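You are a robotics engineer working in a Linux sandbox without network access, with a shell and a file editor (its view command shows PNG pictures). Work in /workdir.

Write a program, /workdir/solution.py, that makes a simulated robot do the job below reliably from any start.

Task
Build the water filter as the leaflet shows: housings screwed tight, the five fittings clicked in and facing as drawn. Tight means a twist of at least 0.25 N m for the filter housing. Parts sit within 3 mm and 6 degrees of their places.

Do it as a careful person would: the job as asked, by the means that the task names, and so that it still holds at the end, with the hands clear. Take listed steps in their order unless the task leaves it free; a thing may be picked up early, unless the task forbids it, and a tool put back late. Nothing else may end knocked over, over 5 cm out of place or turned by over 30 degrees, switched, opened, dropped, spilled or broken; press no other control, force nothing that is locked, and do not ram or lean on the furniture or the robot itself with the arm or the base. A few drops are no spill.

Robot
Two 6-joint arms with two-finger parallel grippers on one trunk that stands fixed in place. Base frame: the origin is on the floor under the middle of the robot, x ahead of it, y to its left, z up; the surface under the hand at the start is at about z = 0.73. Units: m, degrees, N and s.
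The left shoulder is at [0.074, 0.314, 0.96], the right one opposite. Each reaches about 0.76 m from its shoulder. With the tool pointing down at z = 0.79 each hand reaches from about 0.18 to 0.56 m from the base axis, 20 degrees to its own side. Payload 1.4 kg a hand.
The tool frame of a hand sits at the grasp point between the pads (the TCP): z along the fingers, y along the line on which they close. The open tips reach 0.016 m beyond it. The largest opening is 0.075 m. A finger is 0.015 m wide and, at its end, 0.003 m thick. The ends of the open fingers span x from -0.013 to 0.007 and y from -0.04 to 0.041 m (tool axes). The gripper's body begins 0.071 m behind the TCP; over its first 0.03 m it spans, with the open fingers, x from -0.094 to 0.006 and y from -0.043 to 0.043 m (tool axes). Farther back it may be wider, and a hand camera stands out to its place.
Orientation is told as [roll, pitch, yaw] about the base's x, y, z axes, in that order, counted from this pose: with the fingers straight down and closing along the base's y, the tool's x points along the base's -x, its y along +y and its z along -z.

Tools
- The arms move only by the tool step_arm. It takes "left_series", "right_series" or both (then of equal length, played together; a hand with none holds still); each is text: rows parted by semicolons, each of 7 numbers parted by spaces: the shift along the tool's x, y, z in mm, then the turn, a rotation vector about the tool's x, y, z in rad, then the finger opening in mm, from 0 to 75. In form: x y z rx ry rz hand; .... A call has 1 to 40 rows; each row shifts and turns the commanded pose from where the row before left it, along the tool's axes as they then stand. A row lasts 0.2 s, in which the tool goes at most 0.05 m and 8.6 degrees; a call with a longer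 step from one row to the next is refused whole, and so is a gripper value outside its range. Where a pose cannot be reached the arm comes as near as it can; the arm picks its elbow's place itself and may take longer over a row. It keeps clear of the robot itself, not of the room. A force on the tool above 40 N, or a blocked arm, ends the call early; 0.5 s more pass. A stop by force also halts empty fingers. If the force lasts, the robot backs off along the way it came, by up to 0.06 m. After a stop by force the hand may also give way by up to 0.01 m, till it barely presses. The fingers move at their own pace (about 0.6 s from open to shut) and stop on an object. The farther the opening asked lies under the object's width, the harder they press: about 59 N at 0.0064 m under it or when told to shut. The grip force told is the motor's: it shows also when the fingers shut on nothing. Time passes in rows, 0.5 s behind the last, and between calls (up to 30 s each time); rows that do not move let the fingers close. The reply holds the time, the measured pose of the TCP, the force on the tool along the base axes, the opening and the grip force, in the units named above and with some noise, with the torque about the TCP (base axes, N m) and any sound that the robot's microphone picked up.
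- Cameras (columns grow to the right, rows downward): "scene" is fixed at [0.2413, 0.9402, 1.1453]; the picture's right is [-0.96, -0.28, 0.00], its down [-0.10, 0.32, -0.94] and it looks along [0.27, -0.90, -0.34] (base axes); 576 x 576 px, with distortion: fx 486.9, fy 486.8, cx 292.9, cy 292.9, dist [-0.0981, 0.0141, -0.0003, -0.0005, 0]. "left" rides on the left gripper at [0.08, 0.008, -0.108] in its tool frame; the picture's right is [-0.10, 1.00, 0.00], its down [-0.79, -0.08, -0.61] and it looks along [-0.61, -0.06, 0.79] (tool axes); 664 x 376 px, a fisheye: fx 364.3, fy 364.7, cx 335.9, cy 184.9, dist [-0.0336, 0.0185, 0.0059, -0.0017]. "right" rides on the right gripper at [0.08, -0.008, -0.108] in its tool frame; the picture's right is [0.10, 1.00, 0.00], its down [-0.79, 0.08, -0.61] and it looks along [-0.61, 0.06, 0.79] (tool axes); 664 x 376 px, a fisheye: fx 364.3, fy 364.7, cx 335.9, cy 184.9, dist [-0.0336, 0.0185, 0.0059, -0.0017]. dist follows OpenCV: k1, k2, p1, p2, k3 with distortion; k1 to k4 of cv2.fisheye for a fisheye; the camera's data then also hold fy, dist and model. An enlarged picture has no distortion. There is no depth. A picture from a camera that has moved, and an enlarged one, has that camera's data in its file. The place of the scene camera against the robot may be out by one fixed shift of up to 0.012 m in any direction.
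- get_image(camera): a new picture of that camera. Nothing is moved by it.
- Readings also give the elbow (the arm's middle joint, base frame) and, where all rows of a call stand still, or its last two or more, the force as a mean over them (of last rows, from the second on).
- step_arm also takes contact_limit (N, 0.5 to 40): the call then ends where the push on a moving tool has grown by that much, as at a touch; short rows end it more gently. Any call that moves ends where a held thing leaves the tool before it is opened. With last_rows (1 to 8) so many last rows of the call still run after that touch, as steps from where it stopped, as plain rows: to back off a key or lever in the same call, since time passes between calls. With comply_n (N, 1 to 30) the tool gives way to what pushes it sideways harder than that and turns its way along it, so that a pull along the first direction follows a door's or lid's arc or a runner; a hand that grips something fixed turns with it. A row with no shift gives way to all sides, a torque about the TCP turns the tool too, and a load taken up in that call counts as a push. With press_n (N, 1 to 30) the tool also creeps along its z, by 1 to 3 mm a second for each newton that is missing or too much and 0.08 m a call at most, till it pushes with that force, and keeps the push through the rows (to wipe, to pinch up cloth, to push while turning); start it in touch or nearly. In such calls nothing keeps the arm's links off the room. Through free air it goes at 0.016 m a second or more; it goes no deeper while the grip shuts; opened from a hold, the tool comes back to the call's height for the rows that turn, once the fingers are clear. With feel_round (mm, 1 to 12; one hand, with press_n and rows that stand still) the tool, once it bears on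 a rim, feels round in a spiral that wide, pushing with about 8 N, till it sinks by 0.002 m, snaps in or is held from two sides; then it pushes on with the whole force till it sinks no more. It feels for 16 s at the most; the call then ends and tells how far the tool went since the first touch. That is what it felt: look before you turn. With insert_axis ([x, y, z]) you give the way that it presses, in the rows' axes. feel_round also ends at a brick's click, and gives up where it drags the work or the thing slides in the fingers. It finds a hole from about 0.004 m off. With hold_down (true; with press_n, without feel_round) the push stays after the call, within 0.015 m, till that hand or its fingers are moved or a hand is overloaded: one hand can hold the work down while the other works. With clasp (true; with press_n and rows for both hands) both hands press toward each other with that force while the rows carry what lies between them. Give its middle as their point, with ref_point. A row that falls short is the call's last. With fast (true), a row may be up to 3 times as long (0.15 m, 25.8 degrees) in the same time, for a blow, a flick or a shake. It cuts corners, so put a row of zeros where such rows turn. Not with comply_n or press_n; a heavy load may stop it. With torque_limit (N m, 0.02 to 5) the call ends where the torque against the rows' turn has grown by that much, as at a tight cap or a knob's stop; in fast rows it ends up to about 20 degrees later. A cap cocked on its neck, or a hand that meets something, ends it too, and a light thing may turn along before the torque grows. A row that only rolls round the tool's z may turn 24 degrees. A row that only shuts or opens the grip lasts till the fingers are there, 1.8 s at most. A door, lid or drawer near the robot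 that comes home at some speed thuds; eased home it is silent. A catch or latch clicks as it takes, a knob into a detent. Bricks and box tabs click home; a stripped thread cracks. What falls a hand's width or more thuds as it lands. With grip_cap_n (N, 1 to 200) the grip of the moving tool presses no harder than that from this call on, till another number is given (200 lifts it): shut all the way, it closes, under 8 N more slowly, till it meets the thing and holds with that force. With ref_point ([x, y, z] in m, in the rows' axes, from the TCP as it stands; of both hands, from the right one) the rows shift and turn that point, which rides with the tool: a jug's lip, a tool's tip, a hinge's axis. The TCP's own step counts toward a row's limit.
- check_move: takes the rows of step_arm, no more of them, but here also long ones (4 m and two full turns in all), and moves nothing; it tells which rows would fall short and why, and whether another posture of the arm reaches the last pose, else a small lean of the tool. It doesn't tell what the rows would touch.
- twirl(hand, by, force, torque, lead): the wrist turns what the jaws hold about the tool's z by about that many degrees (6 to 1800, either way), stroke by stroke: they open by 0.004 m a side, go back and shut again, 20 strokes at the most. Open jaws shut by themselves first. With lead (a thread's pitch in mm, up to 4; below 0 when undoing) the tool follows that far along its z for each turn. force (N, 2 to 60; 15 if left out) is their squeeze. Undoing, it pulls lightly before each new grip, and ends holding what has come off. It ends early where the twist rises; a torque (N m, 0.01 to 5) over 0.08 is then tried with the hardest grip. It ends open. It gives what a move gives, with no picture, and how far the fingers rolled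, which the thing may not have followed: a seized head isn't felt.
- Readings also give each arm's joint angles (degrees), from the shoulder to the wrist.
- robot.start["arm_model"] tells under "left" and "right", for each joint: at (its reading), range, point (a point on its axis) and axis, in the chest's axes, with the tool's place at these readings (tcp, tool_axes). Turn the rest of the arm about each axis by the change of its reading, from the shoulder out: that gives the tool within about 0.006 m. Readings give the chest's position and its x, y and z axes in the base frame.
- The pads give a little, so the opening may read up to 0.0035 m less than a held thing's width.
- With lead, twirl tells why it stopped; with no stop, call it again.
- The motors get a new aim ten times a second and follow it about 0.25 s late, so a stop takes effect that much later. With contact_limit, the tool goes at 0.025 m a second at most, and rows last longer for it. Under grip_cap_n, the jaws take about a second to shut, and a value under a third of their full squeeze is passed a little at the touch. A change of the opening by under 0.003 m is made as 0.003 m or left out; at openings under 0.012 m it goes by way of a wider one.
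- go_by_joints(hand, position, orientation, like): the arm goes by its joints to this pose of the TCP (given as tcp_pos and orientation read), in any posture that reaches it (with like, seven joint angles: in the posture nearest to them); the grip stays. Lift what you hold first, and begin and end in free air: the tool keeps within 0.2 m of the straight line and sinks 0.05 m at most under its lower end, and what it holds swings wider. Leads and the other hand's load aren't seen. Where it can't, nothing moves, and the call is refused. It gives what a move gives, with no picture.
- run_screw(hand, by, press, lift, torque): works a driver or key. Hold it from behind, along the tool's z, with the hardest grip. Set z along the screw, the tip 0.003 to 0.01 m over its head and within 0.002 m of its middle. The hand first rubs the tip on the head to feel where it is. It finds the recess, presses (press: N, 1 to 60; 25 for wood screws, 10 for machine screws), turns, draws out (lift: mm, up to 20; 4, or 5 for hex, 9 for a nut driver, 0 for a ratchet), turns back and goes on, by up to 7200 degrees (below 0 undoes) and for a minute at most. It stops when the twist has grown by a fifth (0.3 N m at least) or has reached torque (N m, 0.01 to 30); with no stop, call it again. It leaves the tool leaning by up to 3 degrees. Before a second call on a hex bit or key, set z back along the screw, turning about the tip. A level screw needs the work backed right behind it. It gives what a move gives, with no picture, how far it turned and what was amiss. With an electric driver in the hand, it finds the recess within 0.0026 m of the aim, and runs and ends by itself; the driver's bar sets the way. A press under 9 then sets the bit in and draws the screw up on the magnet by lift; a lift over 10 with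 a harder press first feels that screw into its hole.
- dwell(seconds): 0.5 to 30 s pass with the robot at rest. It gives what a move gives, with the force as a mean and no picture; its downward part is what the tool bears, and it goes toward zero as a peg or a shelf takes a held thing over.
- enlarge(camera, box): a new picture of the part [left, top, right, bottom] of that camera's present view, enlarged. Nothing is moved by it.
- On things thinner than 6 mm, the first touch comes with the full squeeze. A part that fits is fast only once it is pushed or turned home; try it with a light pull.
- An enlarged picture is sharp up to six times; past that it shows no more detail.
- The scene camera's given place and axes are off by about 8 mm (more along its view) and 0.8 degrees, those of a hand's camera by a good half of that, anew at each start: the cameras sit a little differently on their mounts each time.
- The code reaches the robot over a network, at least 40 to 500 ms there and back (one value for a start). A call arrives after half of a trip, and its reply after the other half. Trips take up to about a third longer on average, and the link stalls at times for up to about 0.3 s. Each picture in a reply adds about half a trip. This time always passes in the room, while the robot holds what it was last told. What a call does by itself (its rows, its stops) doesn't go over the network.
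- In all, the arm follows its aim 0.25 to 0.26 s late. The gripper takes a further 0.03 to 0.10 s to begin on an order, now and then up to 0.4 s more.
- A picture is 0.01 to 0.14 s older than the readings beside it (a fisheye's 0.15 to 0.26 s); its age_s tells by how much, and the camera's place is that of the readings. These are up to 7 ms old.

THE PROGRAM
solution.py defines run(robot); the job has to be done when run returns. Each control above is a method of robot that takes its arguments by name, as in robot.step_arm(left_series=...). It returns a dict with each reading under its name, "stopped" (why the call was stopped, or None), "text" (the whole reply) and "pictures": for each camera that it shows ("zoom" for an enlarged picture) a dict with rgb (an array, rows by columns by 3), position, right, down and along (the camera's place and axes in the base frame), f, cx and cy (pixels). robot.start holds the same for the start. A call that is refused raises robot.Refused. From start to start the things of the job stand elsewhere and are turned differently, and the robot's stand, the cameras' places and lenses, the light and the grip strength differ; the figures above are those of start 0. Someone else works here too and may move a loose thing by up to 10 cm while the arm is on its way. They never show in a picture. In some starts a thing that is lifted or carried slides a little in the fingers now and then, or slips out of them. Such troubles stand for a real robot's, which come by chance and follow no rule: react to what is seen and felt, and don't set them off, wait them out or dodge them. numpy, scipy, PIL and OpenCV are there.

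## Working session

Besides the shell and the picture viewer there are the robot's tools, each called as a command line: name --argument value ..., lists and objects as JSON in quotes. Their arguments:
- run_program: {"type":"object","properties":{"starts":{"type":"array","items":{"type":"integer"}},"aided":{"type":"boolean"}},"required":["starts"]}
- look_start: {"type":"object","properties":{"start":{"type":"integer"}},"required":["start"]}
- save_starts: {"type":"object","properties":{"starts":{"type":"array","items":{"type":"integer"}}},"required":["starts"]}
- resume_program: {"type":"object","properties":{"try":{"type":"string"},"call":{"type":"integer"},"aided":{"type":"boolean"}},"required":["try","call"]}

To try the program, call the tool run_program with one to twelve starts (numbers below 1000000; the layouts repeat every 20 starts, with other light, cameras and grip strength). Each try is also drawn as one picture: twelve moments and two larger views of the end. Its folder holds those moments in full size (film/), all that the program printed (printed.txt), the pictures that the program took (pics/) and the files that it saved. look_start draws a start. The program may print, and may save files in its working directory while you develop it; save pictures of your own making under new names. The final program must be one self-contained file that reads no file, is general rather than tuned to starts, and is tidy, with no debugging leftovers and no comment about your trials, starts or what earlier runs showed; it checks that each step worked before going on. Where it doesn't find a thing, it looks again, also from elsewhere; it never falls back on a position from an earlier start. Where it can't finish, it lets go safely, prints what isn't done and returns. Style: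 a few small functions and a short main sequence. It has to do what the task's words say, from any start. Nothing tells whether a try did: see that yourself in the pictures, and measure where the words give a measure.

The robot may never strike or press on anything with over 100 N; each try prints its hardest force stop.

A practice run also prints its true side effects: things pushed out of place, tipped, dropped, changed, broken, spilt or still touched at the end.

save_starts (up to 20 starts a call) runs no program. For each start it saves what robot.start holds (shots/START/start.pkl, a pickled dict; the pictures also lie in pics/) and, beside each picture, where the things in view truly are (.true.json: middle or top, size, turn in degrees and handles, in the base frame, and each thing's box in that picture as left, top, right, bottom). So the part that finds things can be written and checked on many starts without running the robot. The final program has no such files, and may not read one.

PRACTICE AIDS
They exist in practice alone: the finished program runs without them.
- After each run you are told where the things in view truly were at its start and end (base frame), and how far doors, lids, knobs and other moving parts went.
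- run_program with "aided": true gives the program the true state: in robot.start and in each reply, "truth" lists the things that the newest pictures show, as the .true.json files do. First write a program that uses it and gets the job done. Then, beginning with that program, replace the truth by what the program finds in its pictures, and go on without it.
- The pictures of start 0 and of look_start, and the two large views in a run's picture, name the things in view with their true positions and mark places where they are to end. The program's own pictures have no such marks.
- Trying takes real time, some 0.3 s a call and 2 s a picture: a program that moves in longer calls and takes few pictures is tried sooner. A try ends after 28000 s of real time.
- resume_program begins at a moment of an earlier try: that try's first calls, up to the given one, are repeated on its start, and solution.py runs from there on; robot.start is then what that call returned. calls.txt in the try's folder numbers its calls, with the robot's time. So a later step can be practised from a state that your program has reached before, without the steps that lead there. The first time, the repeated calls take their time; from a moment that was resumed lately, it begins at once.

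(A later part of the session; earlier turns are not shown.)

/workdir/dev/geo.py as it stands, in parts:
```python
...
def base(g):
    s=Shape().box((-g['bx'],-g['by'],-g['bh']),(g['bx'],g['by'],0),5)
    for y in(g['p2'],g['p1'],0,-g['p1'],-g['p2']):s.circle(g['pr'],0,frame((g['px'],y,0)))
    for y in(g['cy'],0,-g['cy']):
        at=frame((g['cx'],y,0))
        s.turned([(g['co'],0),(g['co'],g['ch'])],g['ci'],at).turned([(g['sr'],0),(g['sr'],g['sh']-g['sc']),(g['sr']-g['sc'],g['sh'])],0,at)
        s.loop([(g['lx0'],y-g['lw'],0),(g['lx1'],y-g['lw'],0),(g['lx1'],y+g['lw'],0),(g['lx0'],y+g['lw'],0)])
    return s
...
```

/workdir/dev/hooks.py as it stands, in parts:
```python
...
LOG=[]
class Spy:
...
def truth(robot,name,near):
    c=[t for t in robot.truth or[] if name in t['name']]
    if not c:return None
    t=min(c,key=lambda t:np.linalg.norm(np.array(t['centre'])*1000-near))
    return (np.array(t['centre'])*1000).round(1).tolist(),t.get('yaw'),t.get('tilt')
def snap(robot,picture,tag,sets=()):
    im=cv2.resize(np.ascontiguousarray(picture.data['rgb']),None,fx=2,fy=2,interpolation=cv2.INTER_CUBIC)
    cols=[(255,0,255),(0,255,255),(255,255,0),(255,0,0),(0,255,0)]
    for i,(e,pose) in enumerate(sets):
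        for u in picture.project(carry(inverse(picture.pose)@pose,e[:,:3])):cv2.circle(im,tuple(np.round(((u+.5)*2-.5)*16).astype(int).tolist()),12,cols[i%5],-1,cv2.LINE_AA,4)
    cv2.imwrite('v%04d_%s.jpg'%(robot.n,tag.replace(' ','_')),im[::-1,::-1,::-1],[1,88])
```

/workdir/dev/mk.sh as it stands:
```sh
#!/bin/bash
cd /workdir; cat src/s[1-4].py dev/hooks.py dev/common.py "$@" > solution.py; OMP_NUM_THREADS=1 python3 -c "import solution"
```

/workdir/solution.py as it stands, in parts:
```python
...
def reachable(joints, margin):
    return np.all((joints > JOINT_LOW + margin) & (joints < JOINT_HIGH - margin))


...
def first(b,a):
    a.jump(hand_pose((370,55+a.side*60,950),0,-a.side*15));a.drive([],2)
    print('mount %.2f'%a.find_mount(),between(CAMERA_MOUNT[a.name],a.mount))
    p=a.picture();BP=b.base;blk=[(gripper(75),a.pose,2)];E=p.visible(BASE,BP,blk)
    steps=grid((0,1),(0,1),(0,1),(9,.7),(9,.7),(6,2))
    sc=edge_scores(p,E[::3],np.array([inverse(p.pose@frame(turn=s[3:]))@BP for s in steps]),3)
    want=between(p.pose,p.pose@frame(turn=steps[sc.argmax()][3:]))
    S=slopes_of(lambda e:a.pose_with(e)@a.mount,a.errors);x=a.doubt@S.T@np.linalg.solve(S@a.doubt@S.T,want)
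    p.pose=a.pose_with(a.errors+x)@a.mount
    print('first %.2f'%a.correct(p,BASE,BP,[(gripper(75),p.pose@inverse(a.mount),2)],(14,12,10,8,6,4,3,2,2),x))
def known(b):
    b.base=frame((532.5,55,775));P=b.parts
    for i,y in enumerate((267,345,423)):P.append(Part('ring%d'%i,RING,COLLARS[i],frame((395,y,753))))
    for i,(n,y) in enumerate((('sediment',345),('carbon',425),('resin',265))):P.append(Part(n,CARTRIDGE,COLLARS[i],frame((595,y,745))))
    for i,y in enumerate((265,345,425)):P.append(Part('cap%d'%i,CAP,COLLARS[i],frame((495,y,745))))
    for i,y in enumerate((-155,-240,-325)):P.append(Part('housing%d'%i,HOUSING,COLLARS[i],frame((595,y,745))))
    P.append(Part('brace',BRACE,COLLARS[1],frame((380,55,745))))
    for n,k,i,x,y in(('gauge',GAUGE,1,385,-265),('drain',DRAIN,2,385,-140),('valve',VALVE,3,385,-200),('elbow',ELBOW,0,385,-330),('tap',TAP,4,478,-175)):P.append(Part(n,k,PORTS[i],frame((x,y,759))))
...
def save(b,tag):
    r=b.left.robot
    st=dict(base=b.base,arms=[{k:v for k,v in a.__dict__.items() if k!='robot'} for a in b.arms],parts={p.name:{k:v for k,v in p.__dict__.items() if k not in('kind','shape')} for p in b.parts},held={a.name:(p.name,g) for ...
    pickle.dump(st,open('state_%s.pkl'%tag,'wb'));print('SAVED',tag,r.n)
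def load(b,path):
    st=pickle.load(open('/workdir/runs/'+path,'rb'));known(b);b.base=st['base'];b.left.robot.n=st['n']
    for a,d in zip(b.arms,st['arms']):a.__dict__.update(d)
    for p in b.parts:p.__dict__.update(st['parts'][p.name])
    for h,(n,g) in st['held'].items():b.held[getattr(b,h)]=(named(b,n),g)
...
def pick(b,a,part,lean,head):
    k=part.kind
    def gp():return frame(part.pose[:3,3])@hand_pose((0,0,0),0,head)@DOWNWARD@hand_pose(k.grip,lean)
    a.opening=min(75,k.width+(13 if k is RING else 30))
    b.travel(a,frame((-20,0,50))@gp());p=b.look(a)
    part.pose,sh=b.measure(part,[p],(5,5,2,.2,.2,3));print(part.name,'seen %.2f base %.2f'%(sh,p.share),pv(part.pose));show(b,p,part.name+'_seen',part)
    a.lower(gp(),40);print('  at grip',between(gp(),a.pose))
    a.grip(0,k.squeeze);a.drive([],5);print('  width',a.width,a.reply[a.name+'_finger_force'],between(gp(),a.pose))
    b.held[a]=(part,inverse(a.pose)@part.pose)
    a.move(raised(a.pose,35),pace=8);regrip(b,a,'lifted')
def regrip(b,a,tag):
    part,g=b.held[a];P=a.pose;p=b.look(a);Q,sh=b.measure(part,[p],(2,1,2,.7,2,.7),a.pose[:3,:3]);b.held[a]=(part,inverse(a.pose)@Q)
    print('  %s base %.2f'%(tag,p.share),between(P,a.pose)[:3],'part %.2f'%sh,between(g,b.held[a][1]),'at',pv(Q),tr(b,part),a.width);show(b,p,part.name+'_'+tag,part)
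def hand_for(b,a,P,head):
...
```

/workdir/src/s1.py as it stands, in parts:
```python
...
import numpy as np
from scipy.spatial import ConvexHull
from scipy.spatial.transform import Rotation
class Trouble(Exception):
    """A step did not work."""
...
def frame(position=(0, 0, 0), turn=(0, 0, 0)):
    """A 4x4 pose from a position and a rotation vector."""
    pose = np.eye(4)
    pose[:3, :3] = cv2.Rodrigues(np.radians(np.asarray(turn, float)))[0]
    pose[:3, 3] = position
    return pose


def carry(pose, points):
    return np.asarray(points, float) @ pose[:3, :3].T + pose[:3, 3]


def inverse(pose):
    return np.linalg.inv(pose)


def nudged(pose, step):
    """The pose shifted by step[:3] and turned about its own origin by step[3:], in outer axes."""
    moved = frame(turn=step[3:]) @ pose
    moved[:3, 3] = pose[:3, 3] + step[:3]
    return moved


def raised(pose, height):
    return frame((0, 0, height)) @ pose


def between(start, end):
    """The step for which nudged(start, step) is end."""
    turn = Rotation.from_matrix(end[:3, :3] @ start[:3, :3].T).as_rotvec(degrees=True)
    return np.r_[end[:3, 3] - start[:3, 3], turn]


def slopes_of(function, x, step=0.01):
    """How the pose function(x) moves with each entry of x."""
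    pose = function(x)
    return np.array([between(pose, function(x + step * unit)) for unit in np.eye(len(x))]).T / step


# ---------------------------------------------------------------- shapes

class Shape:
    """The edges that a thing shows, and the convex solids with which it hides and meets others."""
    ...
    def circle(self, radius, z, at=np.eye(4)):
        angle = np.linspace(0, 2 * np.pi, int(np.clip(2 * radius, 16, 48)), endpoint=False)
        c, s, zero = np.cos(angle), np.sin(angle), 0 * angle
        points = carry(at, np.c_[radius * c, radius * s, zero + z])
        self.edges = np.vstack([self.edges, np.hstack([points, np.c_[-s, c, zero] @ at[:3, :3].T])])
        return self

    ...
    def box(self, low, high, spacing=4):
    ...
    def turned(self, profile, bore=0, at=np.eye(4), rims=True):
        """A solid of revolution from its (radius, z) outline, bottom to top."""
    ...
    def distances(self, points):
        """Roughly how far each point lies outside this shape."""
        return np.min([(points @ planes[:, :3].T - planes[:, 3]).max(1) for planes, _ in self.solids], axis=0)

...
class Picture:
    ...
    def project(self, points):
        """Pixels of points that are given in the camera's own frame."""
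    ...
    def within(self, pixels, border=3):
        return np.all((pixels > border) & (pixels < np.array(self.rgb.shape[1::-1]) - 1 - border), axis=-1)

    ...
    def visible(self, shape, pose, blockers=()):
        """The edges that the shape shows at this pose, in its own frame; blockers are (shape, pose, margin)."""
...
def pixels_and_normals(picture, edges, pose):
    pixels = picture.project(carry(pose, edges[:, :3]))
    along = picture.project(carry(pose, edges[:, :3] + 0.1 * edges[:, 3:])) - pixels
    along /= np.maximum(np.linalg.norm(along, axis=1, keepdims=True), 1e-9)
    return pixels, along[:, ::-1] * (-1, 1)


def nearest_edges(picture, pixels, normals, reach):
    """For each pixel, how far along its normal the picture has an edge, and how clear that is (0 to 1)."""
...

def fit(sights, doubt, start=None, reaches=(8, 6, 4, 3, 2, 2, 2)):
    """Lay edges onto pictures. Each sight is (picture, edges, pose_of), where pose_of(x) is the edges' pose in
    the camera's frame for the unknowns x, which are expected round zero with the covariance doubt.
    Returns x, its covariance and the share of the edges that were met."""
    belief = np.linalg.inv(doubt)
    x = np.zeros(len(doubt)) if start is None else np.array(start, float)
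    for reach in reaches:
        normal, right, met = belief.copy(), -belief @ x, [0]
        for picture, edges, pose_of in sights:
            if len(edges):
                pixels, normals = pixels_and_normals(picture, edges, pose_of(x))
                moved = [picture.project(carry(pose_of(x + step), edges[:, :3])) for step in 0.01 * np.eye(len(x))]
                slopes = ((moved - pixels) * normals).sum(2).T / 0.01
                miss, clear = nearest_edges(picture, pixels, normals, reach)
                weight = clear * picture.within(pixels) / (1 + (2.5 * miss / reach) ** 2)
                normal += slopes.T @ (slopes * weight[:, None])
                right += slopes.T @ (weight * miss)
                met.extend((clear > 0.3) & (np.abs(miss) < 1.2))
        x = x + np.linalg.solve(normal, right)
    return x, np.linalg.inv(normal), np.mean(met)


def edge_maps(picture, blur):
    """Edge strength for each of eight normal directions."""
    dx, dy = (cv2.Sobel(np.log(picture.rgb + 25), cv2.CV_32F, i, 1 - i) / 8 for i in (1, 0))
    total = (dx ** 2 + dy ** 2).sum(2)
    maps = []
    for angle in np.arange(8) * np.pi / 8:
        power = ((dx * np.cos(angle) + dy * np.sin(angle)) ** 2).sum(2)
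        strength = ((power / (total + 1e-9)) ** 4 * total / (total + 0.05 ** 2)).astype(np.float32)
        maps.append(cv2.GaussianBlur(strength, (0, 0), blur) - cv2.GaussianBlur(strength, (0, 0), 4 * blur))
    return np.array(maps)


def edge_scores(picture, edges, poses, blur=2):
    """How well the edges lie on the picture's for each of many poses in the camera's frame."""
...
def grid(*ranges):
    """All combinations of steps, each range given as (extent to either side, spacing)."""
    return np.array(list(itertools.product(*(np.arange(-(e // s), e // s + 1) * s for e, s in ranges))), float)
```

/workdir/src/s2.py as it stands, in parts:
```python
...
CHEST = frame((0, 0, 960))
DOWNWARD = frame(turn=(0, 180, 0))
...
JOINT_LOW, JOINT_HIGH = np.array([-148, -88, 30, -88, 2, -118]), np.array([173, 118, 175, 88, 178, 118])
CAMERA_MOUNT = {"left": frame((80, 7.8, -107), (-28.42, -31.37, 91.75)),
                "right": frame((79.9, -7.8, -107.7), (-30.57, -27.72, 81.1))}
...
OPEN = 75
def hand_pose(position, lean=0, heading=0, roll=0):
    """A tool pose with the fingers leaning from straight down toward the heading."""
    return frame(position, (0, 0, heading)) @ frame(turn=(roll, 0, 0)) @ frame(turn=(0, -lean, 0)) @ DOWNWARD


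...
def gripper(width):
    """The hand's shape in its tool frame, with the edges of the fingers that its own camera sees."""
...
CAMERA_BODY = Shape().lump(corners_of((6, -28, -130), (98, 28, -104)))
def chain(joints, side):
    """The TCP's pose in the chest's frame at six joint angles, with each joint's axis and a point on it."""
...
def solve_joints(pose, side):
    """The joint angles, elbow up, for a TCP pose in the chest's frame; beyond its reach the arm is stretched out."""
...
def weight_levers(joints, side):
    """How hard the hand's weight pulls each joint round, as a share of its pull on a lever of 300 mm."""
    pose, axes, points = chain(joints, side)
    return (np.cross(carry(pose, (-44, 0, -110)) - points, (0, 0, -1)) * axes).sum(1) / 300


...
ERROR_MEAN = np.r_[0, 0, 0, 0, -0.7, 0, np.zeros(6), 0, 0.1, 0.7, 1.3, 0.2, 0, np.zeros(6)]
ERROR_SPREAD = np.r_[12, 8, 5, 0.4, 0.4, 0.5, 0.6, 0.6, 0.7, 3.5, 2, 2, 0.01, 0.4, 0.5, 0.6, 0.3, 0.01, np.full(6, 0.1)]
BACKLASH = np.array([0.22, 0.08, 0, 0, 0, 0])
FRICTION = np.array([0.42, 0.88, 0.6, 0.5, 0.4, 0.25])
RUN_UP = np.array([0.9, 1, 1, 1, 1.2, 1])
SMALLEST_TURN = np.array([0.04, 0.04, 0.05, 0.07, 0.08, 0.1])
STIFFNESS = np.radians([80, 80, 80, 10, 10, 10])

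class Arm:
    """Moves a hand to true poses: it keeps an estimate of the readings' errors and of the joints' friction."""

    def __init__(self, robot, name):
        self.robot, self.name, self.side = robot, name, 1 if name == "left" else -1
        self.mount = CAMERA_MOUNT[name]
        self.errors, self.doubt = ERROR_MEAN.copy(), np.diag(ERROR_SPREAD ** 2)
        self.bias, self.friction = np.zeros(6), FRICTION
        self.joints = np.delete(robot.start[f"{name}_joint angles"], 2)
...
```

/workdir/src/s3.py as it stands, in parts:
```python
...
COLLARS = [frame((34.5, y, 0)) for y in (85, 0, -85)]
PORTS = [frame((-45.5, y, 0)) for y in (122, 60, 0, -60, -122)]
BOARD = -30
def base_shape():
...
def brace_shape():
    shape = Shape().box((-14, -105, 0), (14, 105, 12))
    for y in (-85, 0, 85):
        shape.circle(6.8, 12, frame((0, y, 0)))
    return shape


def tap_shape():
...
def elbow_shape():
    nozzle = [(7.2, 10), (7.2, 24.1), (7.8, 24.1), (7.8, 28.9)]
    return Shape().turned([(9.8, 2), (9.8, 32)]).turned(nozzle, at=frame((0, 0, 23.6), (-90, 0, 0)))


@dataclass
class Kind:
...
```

View /tmp/m.png

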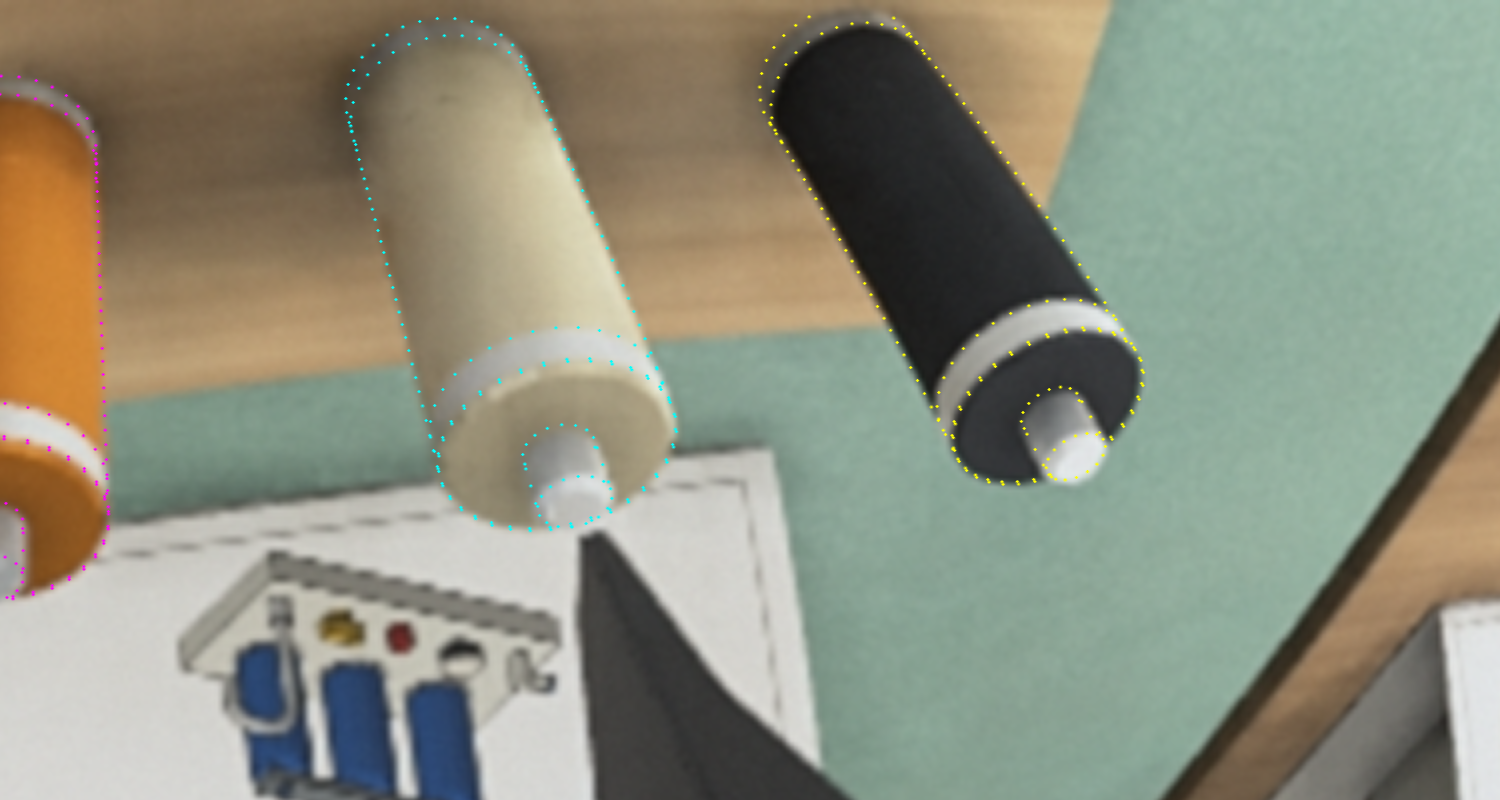

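```bash
cd /workdir && python3 - <<'E'
s=open('src/s1.py').read()
old=s[s.index("def fit(sights"):s.index("def edge_maps")]
s=s.replace(old,'''def fit(sights, poses_of, doubt, start=None, reaches=(8, 6, 4, 3, 2, 2, 2)):
    """Lay edges onto pictures. Each sight is (picture, edges); poses_of(x) gives their poses in the cameras'
    frames for the unknowns x, which are expected round zero with the covariance doubt.
    Returns x, its covariance and, for each sight, which edges were met."""
    belief = np.linalg.inv(doubt)
    x = np.zeros(len(doubt)) if start is None else start
    couplings = slopes_of(poses_of, x)
    for reach in reaches:
        normal, right, met = belief.copy(), -belief @ x, []
        for (picture, edges), pose, coupling in zip(sights, poses_of(x), couplings):
            if not len(edges):
                met.append(np.zeros(0))
                continue
            pixels, normals = pixels_and_normals(picture, edges, pose)
            moved = [picture.project(carry(nudged(pose, step), edges[:, :3])) for step in 0.01 * np.eye(6)]
            slopes = ((moved - pixels) * normals).sum(2).T / 0.01 @ coupling
            miss, clear = nearest_edges(picture, pixels, normals, reach)
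            weight = clear * picture.within(pixels) / (1 + (2.5 * miss / reach) ** 2)
            normal += slopes.T @ (slopes * weight[:, None])
            right += slopes.T @ (weight * miss)
            met.append((clear > 0.3) & (np.abs(miss) < 1.2))
        x = x + np.linalg.solve(normal, right)
    return x, np.linalg.inv(normal), met


def share_of(*met):
    """The share of edges that were met; a few alone do not count for much."""
    return sum(np.sum(hits) for hits in met) / max(30, sum(len(hits) for hits in met))


''')
old=s[s.index("def slopes_of"):s.index("# ---------------------------------------------------------------- shapes")]
s=s.replace(old,'''def slopes_of(poses_of, x, step=0.01):
    """How each of the poses that poses_of(x) gives moves with each entry of x."""
    moved = np.array([poses_of(x + step * unit) for unit in np.eye(len(x))])
    change = (moved - poses_of(x)) / step
    spin = np.degrees(change[..., :3, :3] @ moved[..., :3, :3].swapaxes(-1, -2))
    return np.concatenate([change[..., :3, 3], spin[..., (2, 0, 1), (1, 2, 0)]], axis=-1).transpose(1, 2, 0)


def along(poses, pace):
    """Poses on straight lines through these, at most pace mm and a fifth as many degrees apart."""
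    for start, goal in zip(poses, poses[1:]):
        step = between(start, goal)
        count = int(np.ceil(max(np.linalg.norm(step[:3]), 5 * np.linalg.norm(step[3:])) / pace))
        for k in range(1, count + 1):
            yield nudged(start, step * k / count)


''')
s=s.replace("from scipy.spatial import ConvexHull","from scipy.linalg import block_diag\nfrom scipy.spatial import ConvexHull")
open('src/s1.py','w').write(s)

s=open('src/s2.py').read()
s=s[:s.index("class Arm:")]+'''def reachable(joints, margin=0):
    return np.all((joints > JOINT_LOW + margin) & (joints < JOINT_HIGH - margin))


class Arm:
    """Moves a hand to true poses: it keeps an estimate of the readings' errors and of the joints' friction."""

    def __init__(self, robot, name):
        self.robot, self.name, self.side = robot, name, 1 if name == "left" else -1
        self.mount = CAMERA_MOUNT[name]
        self.errors, self.doubt = ERROR_MEAN.copy(), np.diag(ERROR_SPREAD ** 2)
        self.bias, self.friction = np.zeros(6), FRICTION
        self.joints = self.aim = np.delete(robot.start[f"{name}_joint angles"], 2)
        self.command, self.opening = chain(self.aim, self.side)[0], OPEN
        self.read(robot.start)

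    def read(self, reply):
        told = frame(np.multiply(reply[f"{self.name}_tcp_pos"], 1000))
        told[:3, :3] = Rotation.from_euler("xyz", reply[f"{self.name}_orientation"], degrees=True).as_matrix()
        motors = solve_joints(inverse(CHEST) @ told @ DOWNWARD, self.side)
        self.joints = np.clip(self.joints, motors - BACKLASH, motors + BACKLASH)
        self.width, self.reply = 1000 * reply[f"{self.name}_width"], reply

    def forget(self, angle):
        """The local part of the errors fades as the joints turn."""
        keep = np.r_[np.ones(18), np.full(6, np.exp(-0.15 - angle / 25))]
        self.errors = self.errors * keep
        self.doubt = self.doubt * np.outer(keep, keep) + np.diag((1 - keep ** 2) * ERROR_SPREAD ** 2)

    def pose_with(self, errors):
        stand, zeros, sag, rest = errors.reshape(4, 6)
        true = self.joints + zeros + rest + sag * weight_levers(self.joints, self.side)
        return nudged(CHEST, stand) @ chain(true, self.side)[0]

    @property
    def pose(self):
        return self.pose_with(self.errors)

    def joints_for(self, goal):
        stand, zeros, sag, rest = self.errors.reshape(4, 6)
        joints = plain = solve_joints(inverse(nudged(CHEST, stand)) @ goal, self.side) - zeros - rest
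        for _ in range(2):
            joints = plain - sag * weight_levers(joints, self.side)
        return joints

    def path(self, poses, pace):
        return [self.joints_for(pose) for pose in along(poses, pace)]

    def drive(self, aims, rest=2, **options):
        """Send the motors through these joint aims, a row for each, and then let them rest."""
        rows = []
        for aim in aims:
            for pose in along([self.command, chain(aim, self.side)[0]], 40):
                row = between(np.eye(4), inverse(self.command) @ pose)
                shift, turn = row[:3].round(1), np.radians(row[3:]).round(4)
                rows.append(" ".join(f"{value:.4f}" for value in (*shift, *turn, self.opening)))
                self.command = self.command @ frame(shift, np.degrees(turn))
            self.aim = aim
        rows += [f"0 0 0 0 0 0 {self.opening:.1f}"] * rest
        for first in range(0, len(rows), 40):
            reply = self.robot.step_arm(**{f"{self.name}_series": ";".join(rows[first:first + 40])}, **options)
            if reply["stopped"]:
                break
        self.read(reply)
        if reply["stopped"]:
            raise Trouble(f"the {self.name} arm was stopped: {reply['stopped']}")

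    def follow(self, path, free=True):
        """Go through these joint angles, leading each joint by its friction. In free air the lead is learned,
        and the motors are eased at the end so that nothing creeps."""
        last, ways, aims = self.joints, np.zeros(6), []
        self.forget(np.abs(path[-1] - last).max())
        for joints in path:
            moves = np.abs(joints - last) > SMALLEST_TURN
            self.joints = np.where(moves & (np.sign(joints - last) != ways), last, self.joints)
            ways = np.where(moves, np.sign(joints - last), ways)
            aims = aims or [last + self.bias + 0.9 * ways * self.friction]
            last = np.where(moves, joints, last)
            aims.append(last + self.bias + ways * self.friction)
        self.drive(aims + [aims[-1]] * 2 + [last + self.bias] * free, rest=0)
        if free:
            surprise = np.clip(last - self.joints, -0.8, 0.8) * np.abs(ways)
            self.bias = self.bias + 0.5 * surprise
            self.friction = np.clip(self.friction + 0.12 * ways * surprise, 0.5 * FRICTION, 2 * FRICTION)

    def move(self, *goals, pace=25, free=True):
        self.follow(self.path([self.pose, *goals], pace) or [self.joints], free)

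    def lower(self, goal, height=12, then=(), free=True):
        """Come down onto a pose exactly, and then go on slowly through others. Joints stick and jump over
        small angles, so each is given a run-up."""
        top = raised(goal, height)
        down = [self.joints_for(top), *self.path([top, goal], max(3.1, height / 10))]
        travel = down[-1] - down[0]
        ways = np.where(np.abs(travel) > 0.3, np.sign(travel), 1)
        extra = ways * np.maximum(RUN_UP - ways * travel, 0)
        path = self.path([self.pose, top], 12)[:-1]
        path += [joints - extra * left for joints, left in zip(down, np.linspace(1, 0, len(down)))]
        self.follow(path + self.path([goal, *then], 3.1), free)

    def strain(self, point, force, torque=(0, 0, 0)):
        """How far the motors' aims must lead for the hand to put this force (N) and torque (N m) on a point."""
        pose, axes, points = chain(self.joints, self.side)
        into = pose @ inverse(self.pose)
        force, torque = into[:3, :3] @ force, into[:3, :3] @ torque
        return ((np.cross(carry(into, point) - points, force) / 1000 + torque) * axes).sum(1) / STIFFNESS

    def ease(self):
        """Take the strain off the motors where the hand stands."""
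        for _ in range(3):
            before = self.joints
            self.drive(np.linspace(self.aim, self.joints + self.bias, 4)[1:], rest=1)
            if np.abs(self.joints - before).max() < 0.3:
                break

    def jump(self, goal):
        """Go to a pose in free air by the robot's own planning, which also sets the motors' aim afresh."""
        self.aim = self.joints_for(goal)
        self.command = chain(self.aim, self.side)[0]
        told = CHEST @ self.command @ DOWNWARD
        angles = Rotation.from_matrix(told[:3, :3]).as_euler("xyz", degrees=True)
        self.read(self.robot.go_by_joints(hand=self.name, position=(told[:3, 3] / 1000).tolist(),
                                          orientation=angles.tolist(), like=np.insert(self.aim, 2, 0).tolist()))
        self.drive([])

    def grip(self, opening, force=200):
        self.opening = opening
        self.drive([], rest=7, grip_cap_n=force)

    def picture(self):
        reply = self.robot.get_image(camera=self.name)
        self.read(reply)
        return Picture(reply["pictures"][self.name], self.pose @ self.mount)

    def find_mount(self):
        """Measure how the camera sits on the hand, from the fingers in its picture."""
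        picture, hand = self.picture(), gripper(round(self.width, 1))
        edges, steps = picture.visible(hand, self.pose), grid(*[(12, 1.5)] * 3, *[(0, 1)] * 3)

        def seen(step):
            return [inverse(nudged(CAMERA_MOUNT[self.name], step))]
        best = steps[edge_scores(picture, edges, np.array([seen(step)[0] for step in steps]), 3).argmax()]
        step, _, met = fit([(picture, edges)], seen, np.diag([3.3] * 3 + [0.27] * 3) ** 2, best)
        self.mount = inverse(seen(step)[0])
        return share_of(*met)


'''
s=s.replace("np.full(6, 0.1)]","np.full(6, 0.13)]")
open('src/s2.py','w').write(s)

s=open('src/s3.py').read()
s=s[:s.index("@dataclass")]+'''@dataclass(eq=False)
class Kind:
    shape: Shape
    width: float
    grip: tuple
    squeeze: float
    seat: float
    mouth: float
    stands: float = 0


RING = Kind(Shape().turned([(28.9, 0.7), (28.9, 4.6)], 23.4), 57, (-7, 0, 11), 4, 0, 13.5, 8)
CARTRIDGE = Kind(Shape().turned([(17.1, 0), (17.1, 6.3), (17.1, 84.7), (17.1, 91.2), (5.2, 91.2), (5.2, 101)]), 34, (-4, 0, 64), 25, 0, 24)
CAP = Kind(Shape().turned([(20, 0), (20, 10.7), (17, 15.2)]), 40, (-6, 0, 17.5), 20, 91.5, 102)
HOUSING = Kind(Shape().turned([(27, 0), (27, 114), (20, 118.4), (5.7, 118.4), (5.7, 132)]), 54, (0, 0, 100), 30, 5, 107)
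BRACE = Kind(brace_shape(), 28, (0, 0, 17), 40, 123, 137)
GAUGE = Kind(Shape().turned([(18.5, 11.1), (18.5, 26.7)]).circle(16.9, 26.7), 37, (0, 0, 25), 40, 0, 12, 14)
DRAIN = Kind(Shape().turned([(10.8, 2.6), (10.8, 19.3), (9.5, 20.3)]), 21.6, (0, 0, 20), 40, 0, 12, 14)
VALVE = Kind(Shape().turned([(10.5, 2), (10.5, 10.5)]).box((-5.1, -18.5, 11.2), (5.1, 18.5, 25.8), 2.5), 37, (0, 0, 24), 40, 0, 12, 14)
TAP = Kind(tap_shape(), 19.2, (0, 0, 22), 40, 0, 12, 14)
ELBOW = Kind(elbow_shape(), 19.6, (0, 0, 22), 40, 0, 12, 14)
BASE = Kind(base_shape(), 0, (0, 0, 0), 0, 0, 0)

# How far a part may lie from where it is thought to be: shifts and turns, in the hand's axes if it is held.
STANDING = (5, 5, 0.5, 0.2, 0.2, 3)
HELD = (2, 0.7, 2, 0.7, 2.5, 0.7)
SEATED = (0.4, 0.4, 1.5, 0.8, 0.8, 2)
FIXED = (0.001,) * 6


class Part:
    def __init__(self, name, kind, socket=None, place=None):
        self.name, self.kind, self.shape, self.socket = name, kind, kind.shape, socket
        self.hand, self.place, self.spread, self.share = None, place, STANDING, 0

    @property
    def pose(self):
        return self.hand.pose @ self.place if self.hand else self.place

    def pass_to(self, hand, spread):
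        pose = self.pose
        self.hand, self.place, self.spread = hand, inverse(hand.pose) @ pose if hand else pose, spread

    def moved(self, step):
        """Its place after a small step; a held part turns about the pads."""
        return frame(step[:3], step[3:]) @ self.place if self.hand else nudged(self.place, step)


'''
open('src/s3.py','w').write(s)
E
cat > src/s4.py <<'E'
# ---------------------------------------------------------------- the bench


class Bench:
    """What is known of the base, the parts and the two hands."""

    def __init__(self, robot):
        self.left, self.right = self.arms = Arm(robot, "left"), Arm(robot, "right")
        self.base, self.parts = Part("base", BASE), []
        self.base.spread = FIXED

    def blockers(self, but):
        things = [(part.shape, part.pose, 1) for part in [self.base, *self.parts] if part is not but]
        return things + [(gripper(round(arm.width)), arm.pose, 2) for arm in self.arms]

    def observe(self, arms, parts=()):
        """Take a picture with each arm, and fit the arms' errors and the parts' places to them all at once.
        Each part, the base too, is left with the share of its edges that were met."""
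        pictures, parts = [arm.picture() for arm in arms], [self.base, *parts]
        states = [(arm.errors, arm.doubt) for arm in arms], [part.place for part in parts]
        tries = []
        for reaches, slack in (((10, 8, 6, 4, 3, 2), 0), ((24, 20, 16, 12, 9, 6, 4, 3, 2), 0.3)):
            self.restore(arms, parts, states)
            for arm in arms:
                arm.doubt = arm.doubt + np.diag(np.r_[np.zeros(18), np.full(6, slack ** 2)])
            met = self.match(arms, pictures, parts, reaches)
            tries.append((share_of(*met) - slack / 5, ([(arm.errors, arm.doubt) for arm in arms], [part.place for part in parts]), met))
            if all(len(hits) < 30 or hits.mean() > 0.6 for hits in met):
                break
        _, state, met = max(tries, key=lambda entry: entry[0])
        self.restore(arms, parts, state)
        for k, part in enumerate(parts):
            part.share = share_of(*met[k::len(parts)])
        for arm, picture in zip(arms, pictures):
            picture.pose = arm.pose @ arm.mount
        return pictures

    @staticmethod
    def restore(arms, parts, state):
        for arm, (errors, doubt) in zip(arms, state[0]):
            arm.errors, arm.doubt = errors, doubt
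        for part, place in zip(parts, state[1]):
            part.place = place

    def match(self, arms, pictures, parts, reaches, start=None):
        errors, places = [arm.errors for arm in arms], [part.place for part in parts]
        cuts = np.cumsum([24] * len(arms) + [6] * len(parts))
        doubt = block_diag(*[arm.doubt for arm in arms], *[np.diag(part.spread) ** 2 for part in parts])

        def apply(x):
            steps = np.split(x, cuts)
            for arm, error, step in zip(arms, errors, steps):
                arm.errors = error + step
            for part, place, step in zip(parts, places, steps[len(arms):]):
                part.place = place
                part.place = part.moved(step)
            for arm, picture in zip(arms, pictures):
                picture.pose = arm.pose @ arm.mount
            poses = [part.pose for part in parts]
            return [inverse(picture.pose) @ pose for picture in pictures for pose in poses]
        x = np.zeros(len(doubt)) if start is None else start
        for stage in (reaches, (3, 2, 2)):
            apply(x)
            sights = [(picture, picture.visible(part.shape, part.pose, self.blockers(part)))
                      for picture in pictures for part in parts]
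            x, rest, met = fit(sights, apply, doubt, x, stage)
        apply(x)
        for arm, cut in zip(arms, cuts):
            arm.doubt = rest[cut - 24:cut, cut - 24:cut]
        return met

    def cloud(self, but=()):
        return np.vstack([carry(part.pose, part.shape.skin) for part in [self.base, *self.parts] if part not in but])

    def load(self, arm):
        return [part for part in self.parts if part.hand is arm]

    def room(self, pose, cloud, width, load=()):
        """How near a hand at this pose, and the parts it holds, come to the points of the cloud or the board."""
        points = carry(inverse(pose), cloud)
        points = points[np.linalg.norm(points - (0, 0, -40), axis=1) < 210]
        solids = [(gripper(round(width)), np.eye(4)), (CAMERA_BODY, np.eye(4))]
        solids += [(part.shape, part.place) for part in load]
        gaps = [shape.distances(carry(inverse(at), points)).min(initial=99) for shape, at in solids]
        lows = [carry(pose, [(6, 0, 16), (98, -28, -104), (98, 28, -104)])]
        lows += [carry(pose @ part.place, part.shape.edges[:, :3]) for part in load]
        return min(*gaps, np.vstack(lows)[:, 2].min() - self.base.pose[2, 3] - BOARD - 10)

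    def travel(self, arm, goal):
        """Take the hand to a pose over and round whatever is in the way."""
        start, load, width = arm.pose, self.load(arm), max(arm.width, arm.opening)
        cloud = self.cloud(load)
        least = min(20, *(self.room(pose, cloud, width, load) - 2 for pose in (start, goal)))
        low = min(start[2, 3], goal[2, 3])
        for rise, back in sorted(itertools.product(range(0, 241, 20), range(0, 201, 40)), key=sum):
            ends = [frame((-back, 0, max(0, low + rise - pose[2, 3]))) @ pose for pose in (start, goal)]
            route = [start, *ends, goal]
            if all(reachable(joints) for joints in arm.path(route, 40)) and all(
                    self.room(pose, cloud, width, load) > least for pose in along(route, 12)):
                return arm.move(*route[1:])
        raise Trouble(f"no free way for the {arm.name} hand")


E
cat > dev/common.py <<'E'
import os
def first(b,a):
    a.jump(hand_pose((370,55+a.side*60,950),0,-a.side*15))
    print('mount %.2f'%a.find_mount(),between(CAMERA_MOUNT[a.name],a.mount))
    p=a.picture();BP=b.base.pose;blk=[(gripper(75),a.pose,2)];E=p.visible(BASE.shape,BP,blk)
    steps=grid((0,1),(0,1),(0,1),(9,.7),(9,.7),(6,2))
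    sc=edge_scores(p,E[::3],np.array([inverse(p.pose@frame(turn=s[3:]))@BP for s in steps]),3)
    want=between(p.pose,p.pose@frame(turn=steps[sc.argmax()][3:]))
    S=slopes_of(lambda e:[a.pose_with(e)@a.mount],a.errors)[0];x=a.doubt@S.T@np.linalg.solve(S@a.doubt@S.T,want)
    print('first %.2f'%share_of(*b.match([a],[p],[b.base],(14,12,10,8,6,4,3,2,2),np.r_[x,np.zeros(6)])))
def known(b):
    b.base.place=frame((532.5,55,775));P=b.parts
    for i,y in enumerate((267,345,423)):P.append(Part('ring%d'%i,RING,COLLARS[i],frame((395,y,753))))
    for i,(n,y) in enumerate((('sediment',345),('carbon',425),('resin',265))):P.append(Part(n,CARTRIDGE,COLLARS[i],frame((595,y,745))))
    for i,y in enumerate((265,345,425)):P.append(Part('cap%d'%i,CAP,COLLARS[i],frame((495,y,745))))
    for i,y in enumerate((-155,-240,-325)):P.append(Part('housing%d'%i,HOUSING,COLLARS[i],frame((595,y,745))))
    P.append(Part('brace',BRACE,COLLARS[1],frame((380,55,745))))
    for n,k,i,x,y in(('gauge',GAUGE,1,385,-265),('drain',DRAIN,2,385,-140),('valve',VALVE,3,385,-200),('elbow',ELBOW,0,385,-330),('tap',TAP,4,478,-175)):P.append(Part(n,k,PORTS[i],frame((x,y,759))))
def save(b,tag):
    r=b.left.robot
    st=dict(base=b.base.place,arms=[{k:v for k,v in a.__dict__.items() if k!='robot'} for a in b.arms],parts={p.name:{k:(v.name if isinstance(v,Arm) else v) for k,v in p.__dict__.items() if k not in('kind','shape')} for p in b.parts},n=r.n)
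    pickle.dump(st,open('state_%s.pkl'%tag,'wb'));print('SAVED',tag,r.n)
def load(b,path):
    st=pickle.load(open('/workdir/runs/'+path,'rb'));known(b);b.base.place=st['base'];b.left.robot.n=st['n']
    for a,d in zip(b.arms,st['arms']):a.__dict__.update(d)
    for p in b.parts:
        p.__dict__.update(st['parts'][p.name])
        if p.hand:p.hand=getattr(b,p.hand)
def named(b,n):return next(p for p in b.parts if p.name==n)
TN={'rin':'ring','sed':'sediment','car':'carbon','res':'resin','cap':'cap','hou':'housing','bra':'brace','gau':'gauge','dra':'drain','elb':'elbow','val':'valve','tap':'tap'}
def tr(b,part):return truth(b.left.robot,TN[part.name[:3]],part.pose[:3,3])
def pv(P):return between(np.eye(4),P)
def see(b,arms,parts,tag):
    A=[a.pose for a in arms];Q=[p.place for p in parts];pics=b.observe(arms,parts)
    print('  %s base %.2f'%(tag,b.base.share),*[between(P,a.pose)[:3] for P,a in zip(A,arms)],*['| %s %.2f d%s at%s %s'%(p.name,p.share,between(q,p.place)[:3],pv(p.pose),tr(b,p)) for p,q in zip(parts,Q)],'w%.1f'%arms[0].width)
    for a,pic in zip(arms,pics):snap(a.robot,pic,(parts[0].name if parts else '')+'_'+tag+'_'+a.name[0],[(pic.visible(p.shape,p.pose,b.blockers(p)),p.pose) for p in[b.base,*parts]])
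def hand_for(part,P,head):
    H=inverse(part.place);z=np.degrees(np.arctan2(-H[0,1],H[1,1]))
    return P@frame(turn=(0,0,head-z))@H
def pick(b,a,part,lean,head,roll=0):
    k=part.kind
    def gp():return frame(part.pose[:3,3],(0,0,head))@hand_pose(k.grip,lean,0,roll)
    a.opening=min(75,k.width+(13 if k is RING else 30))
    b.travel(a,frame(carry(frame(turn=(0,0,head)),(-20,0,50)))@gp());see(b,[a],[part],'seen')
    a.lower(gp(),40);print('  at grip',between(gp(),a.pose))
    a.grip(54.5 if k is RING else 0,k.squeeze);a.drive([],5);print('  width',a.width,a.reply[a.name+'_finger_force'],between(gp(),a.pose))
    part.pass_to(a,HELD);part.place[1,3]=0
    a.move(raised(a.pose,35),pace=8);see(b,[a],[part],'lifted')
def release(b,a,part):
    k=part.kind;a.ease();part.pass_to(None,SEATED);a.grip(min(75,k.width+12))
    a.move(raised(a.pose,45),pace=8);part.place=raised(b.base.pose@part.socket,k.seat);see(b,[a],[part],'placed');save(b,part.name)
E
cat > dev/e7.py <<'E'
def place_ring(b,a,part,head):
    S=b.base.pose@part.socket@frame(turn=(0,0,head));m=13.5
    at=lambda x,z,t:hand_for(part,S@frame((x,0,z),(0,-t,0)),0)
    b.travel(a,at(-3,m+26,12));see(b,[a],[part],'above')
    a.lower(at(-3,m+9,12),14);see(b,[a],[part],'hover')
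    a.lower(at(-3,m+2,12),14,[at(2.5,m+2,12),at(2,m-5,0),at(0,6,0)],False);see(b,[a],[part],'down');print(a.reply[a.name+'_ft_force'])
    release(b,a,part)
def place(b,a,part,head,under=()):
    k=part.kind
    S=b.base.pose@part.socket
    def at(z):return hand_for(part,frame(np.r_[carry(under[0].pose,(0,0,100))[:2] if under else S[:2,3],S[2,3]+z]),head)
    b.travel(a,frame((-40*(not under),0,0))@at(k.mouth+22));see(b,[a],[part,*under],'back')
    a.lower(at(k.mouth+5),17);see(b,[a],[part,*under],'hover')
    for t in range(5):
        a.lower(at(k.mouth),14,[at(k.mouth-5)],False);Q=part.pose;print('  try',between(at(k.mouth),a.pose)[:3],a.reply[a.name+'_ft_force'])
        if Q[2,3]<S[2,3]+k.mouth-3:break
        see(b,[a],[part,*under],'blocked')
    a.move(at(k.seat-3),pace=3,free=False);see(b,[a],[part,*under],'down');print('  F',a.reply[a.name+'_ft_force'])
    release(b,a,part)
def run(robot):
    robot=Spy(robot)
    try:
        b=Bench(robot);known(b);a=b.left;first(b,a)
        for g in(hand_pose((440,50,880),10,20),hand_pose((480,55,870),35,-35)):b.travel(a,g);see(b,[a],[],'cal')
        save(b,'0')
        for i,(part,lean,head) in enumerate(zip(b.parts[:9],[28,30,36]*3,[-18,-25,-32]*3)):
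            pick(b,a,part,lean,0)
            if i<3:place_ring(b,a,part,head)
            else:place(b,a,part,head,[b.parts[i-3]] if i>5 else [])
    except Exception:traceback.print_exc()
    pickle.dump(LOG,open('log.pkl','wb'))
E
dev/mk.sh dev/e7.py
```

```text
(no output)
```

run_program --starts '[4]' --aided true

```text
start 4: the program ran to its end; ended at 3 s after 3 calls; force stops 0; side effects: none; picture: runs/013_start4/film.png
truly, at the start (base frame, m): sealing ring middle [0.395, 0.267, 0.755], turned -90.0 degrees; sediment cartridge middle [0.595, 0.345, 0.796], turned -90.0 degrees; centring cap middle [0.495, 0.265, 0.752], turned -90.0 degrees; sealing ring middle [0.395, 0.345, 0.755], turned -90.0 degrees; carbon cartridge middle [0.595, 0.425, 0.796], turned -90.0 degrees; centring cap middle [0.495, 0.345, 0.752], turned -90.0 degrees; sealing ring middle [0.395, 0.423, 0.755], turned -90.0 degrees; resin cartridge middle [0.595, 0.265, 0.796], turned -90.0 degrees; centring cap middle [0.495, 0.425, 0.752], turned -90.0 degrees; top brace middle [0.38, 0.055, 0.751], turned -90.0 degrees; filter housing middle [0.595, -0.155, 0.811], turned -90.0 degrees; filter housing middle [0.595, -0.24, 0.811], turned -90.0 degrees; filter housing middle [0.595, -0.325, 0.811], turned -90.0 degrees; inlet elbow middle [0.385, -0.32, 0.77], turned -90.0 degrees; pressure gauge middle [0.385, -0.265, 0.766], turned -90.0 degrees; drain stopper middle [0.385, -0.14, 0.763], turned -90.0 degrees
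truly, at the end (base frame, m): sealing ring middle [0.395, 0.267, 0.755], turned -90.0 degrees; sediment cartridge middle [0.595, 0.345, 0.796], turned -90.0 degrees; centring cap middle [0.495, 0.265, 0.752], turned -90.0 degrees; sealing ring middle [0.395, 0.345, 0.755], turned -90.0 degrees; carbon cartridge middle [0.595, 0.425, 0.796], turned -90.0 degrees; centring cap middle [0.495, 0.345, 0.752], turned -90.0 degrees; sealing ring middle [0.395, 0.423, 0.755], turned -90.0 degrees; resin cartridge middle [0.595, 0.265, 0.796], turned -90.0 degrees; centring cap middle [0.495, 0.425, 0.752], turned -90.0 degrees; top brace middle [0.38, 0.055, 0.751], turned -90.0 degrees; filter housing middle [0.595, -0.155, 0.811], turned -90.0 degrees; filter housing middle [0.595, -0.24, 0.811], turned -90.0 degrees; filter housing middle [0.595, -0.325, 0.811], turned -90.0 degrees; inlet elbow middle [0.385, -0.32, 0.77], turned -90.0 degrees; pressure gauge middle [0.385, -0.265, 0.766], turned -90.0 degrees; drain stopper middle [0.385, -0.14, 0.763], turned -90.0 degrees
Traceback (most recent call last):
  File "solution.py", line 834, in run
    b=Bench(robot);known(b);a=b.left;first(b,a)
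                                     ~~~~~^^^^^
  File "solution.py", line 764, in first
    print('mount %.2f'%a.find_mount(),between(CAMERA_MOUNT[a.name],a.mount))
                       ~~~~~~~~~~~~^^
  File "solution.py", line 533, in find_mount
    picture, hand = self.picture(), gripper(round(self.width, 1))
                    ~~~~~~~~~~~~^^
  File "solution.py", line 528, in picture
    self.read(reply)
    ~~~~~~~~~^^^^^^^
  File "solution.py", line 414, in read
    told = frame(np.multiply(reply[f"{self.name}_tcp_pos"], 1000))
                             ~~~~~^^^^^^^^^^^^^^^^^^^^^^^^
KeyError: 'left_tcp_pos'
```

```bash
cd /workdir; head -62 $(ls -d runs/* | tail -1)/printed.txt | cut -c1-190
```

```text
Traceback (most recent call last):
  File "solution.py", line 834, in run
    b=Bench(robot);known(b);a=b.left;first(b,a)
                                     ~~~~~^^^^^
  File "solution.py", line 764, in first
    print('mount %.2f'%a.find_mount(),between(CAMERA_MOUNT[a.name],a.mount))
                       ~~~~~~~~~~~~^^
  File "solution.py", line 533, in find_mount
    picture, hand = self.picture(), gripper(round(self.width, 1))
                    ~~~~~~~~~~~~^^
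  File "solution.py", line 528, in picture
    self.read(reply)
    ~~~~~~~~~^^^^^^^
  File "solution.py", line 414, in read
    told = frame(np.multiply(reply[f"{self.name}_tcp_pos"], 1000))
                             ~~~~~^^^^^^^^^^^^^^^^^^^^^^^^
KeyError: 'left_tcp_pos'
```

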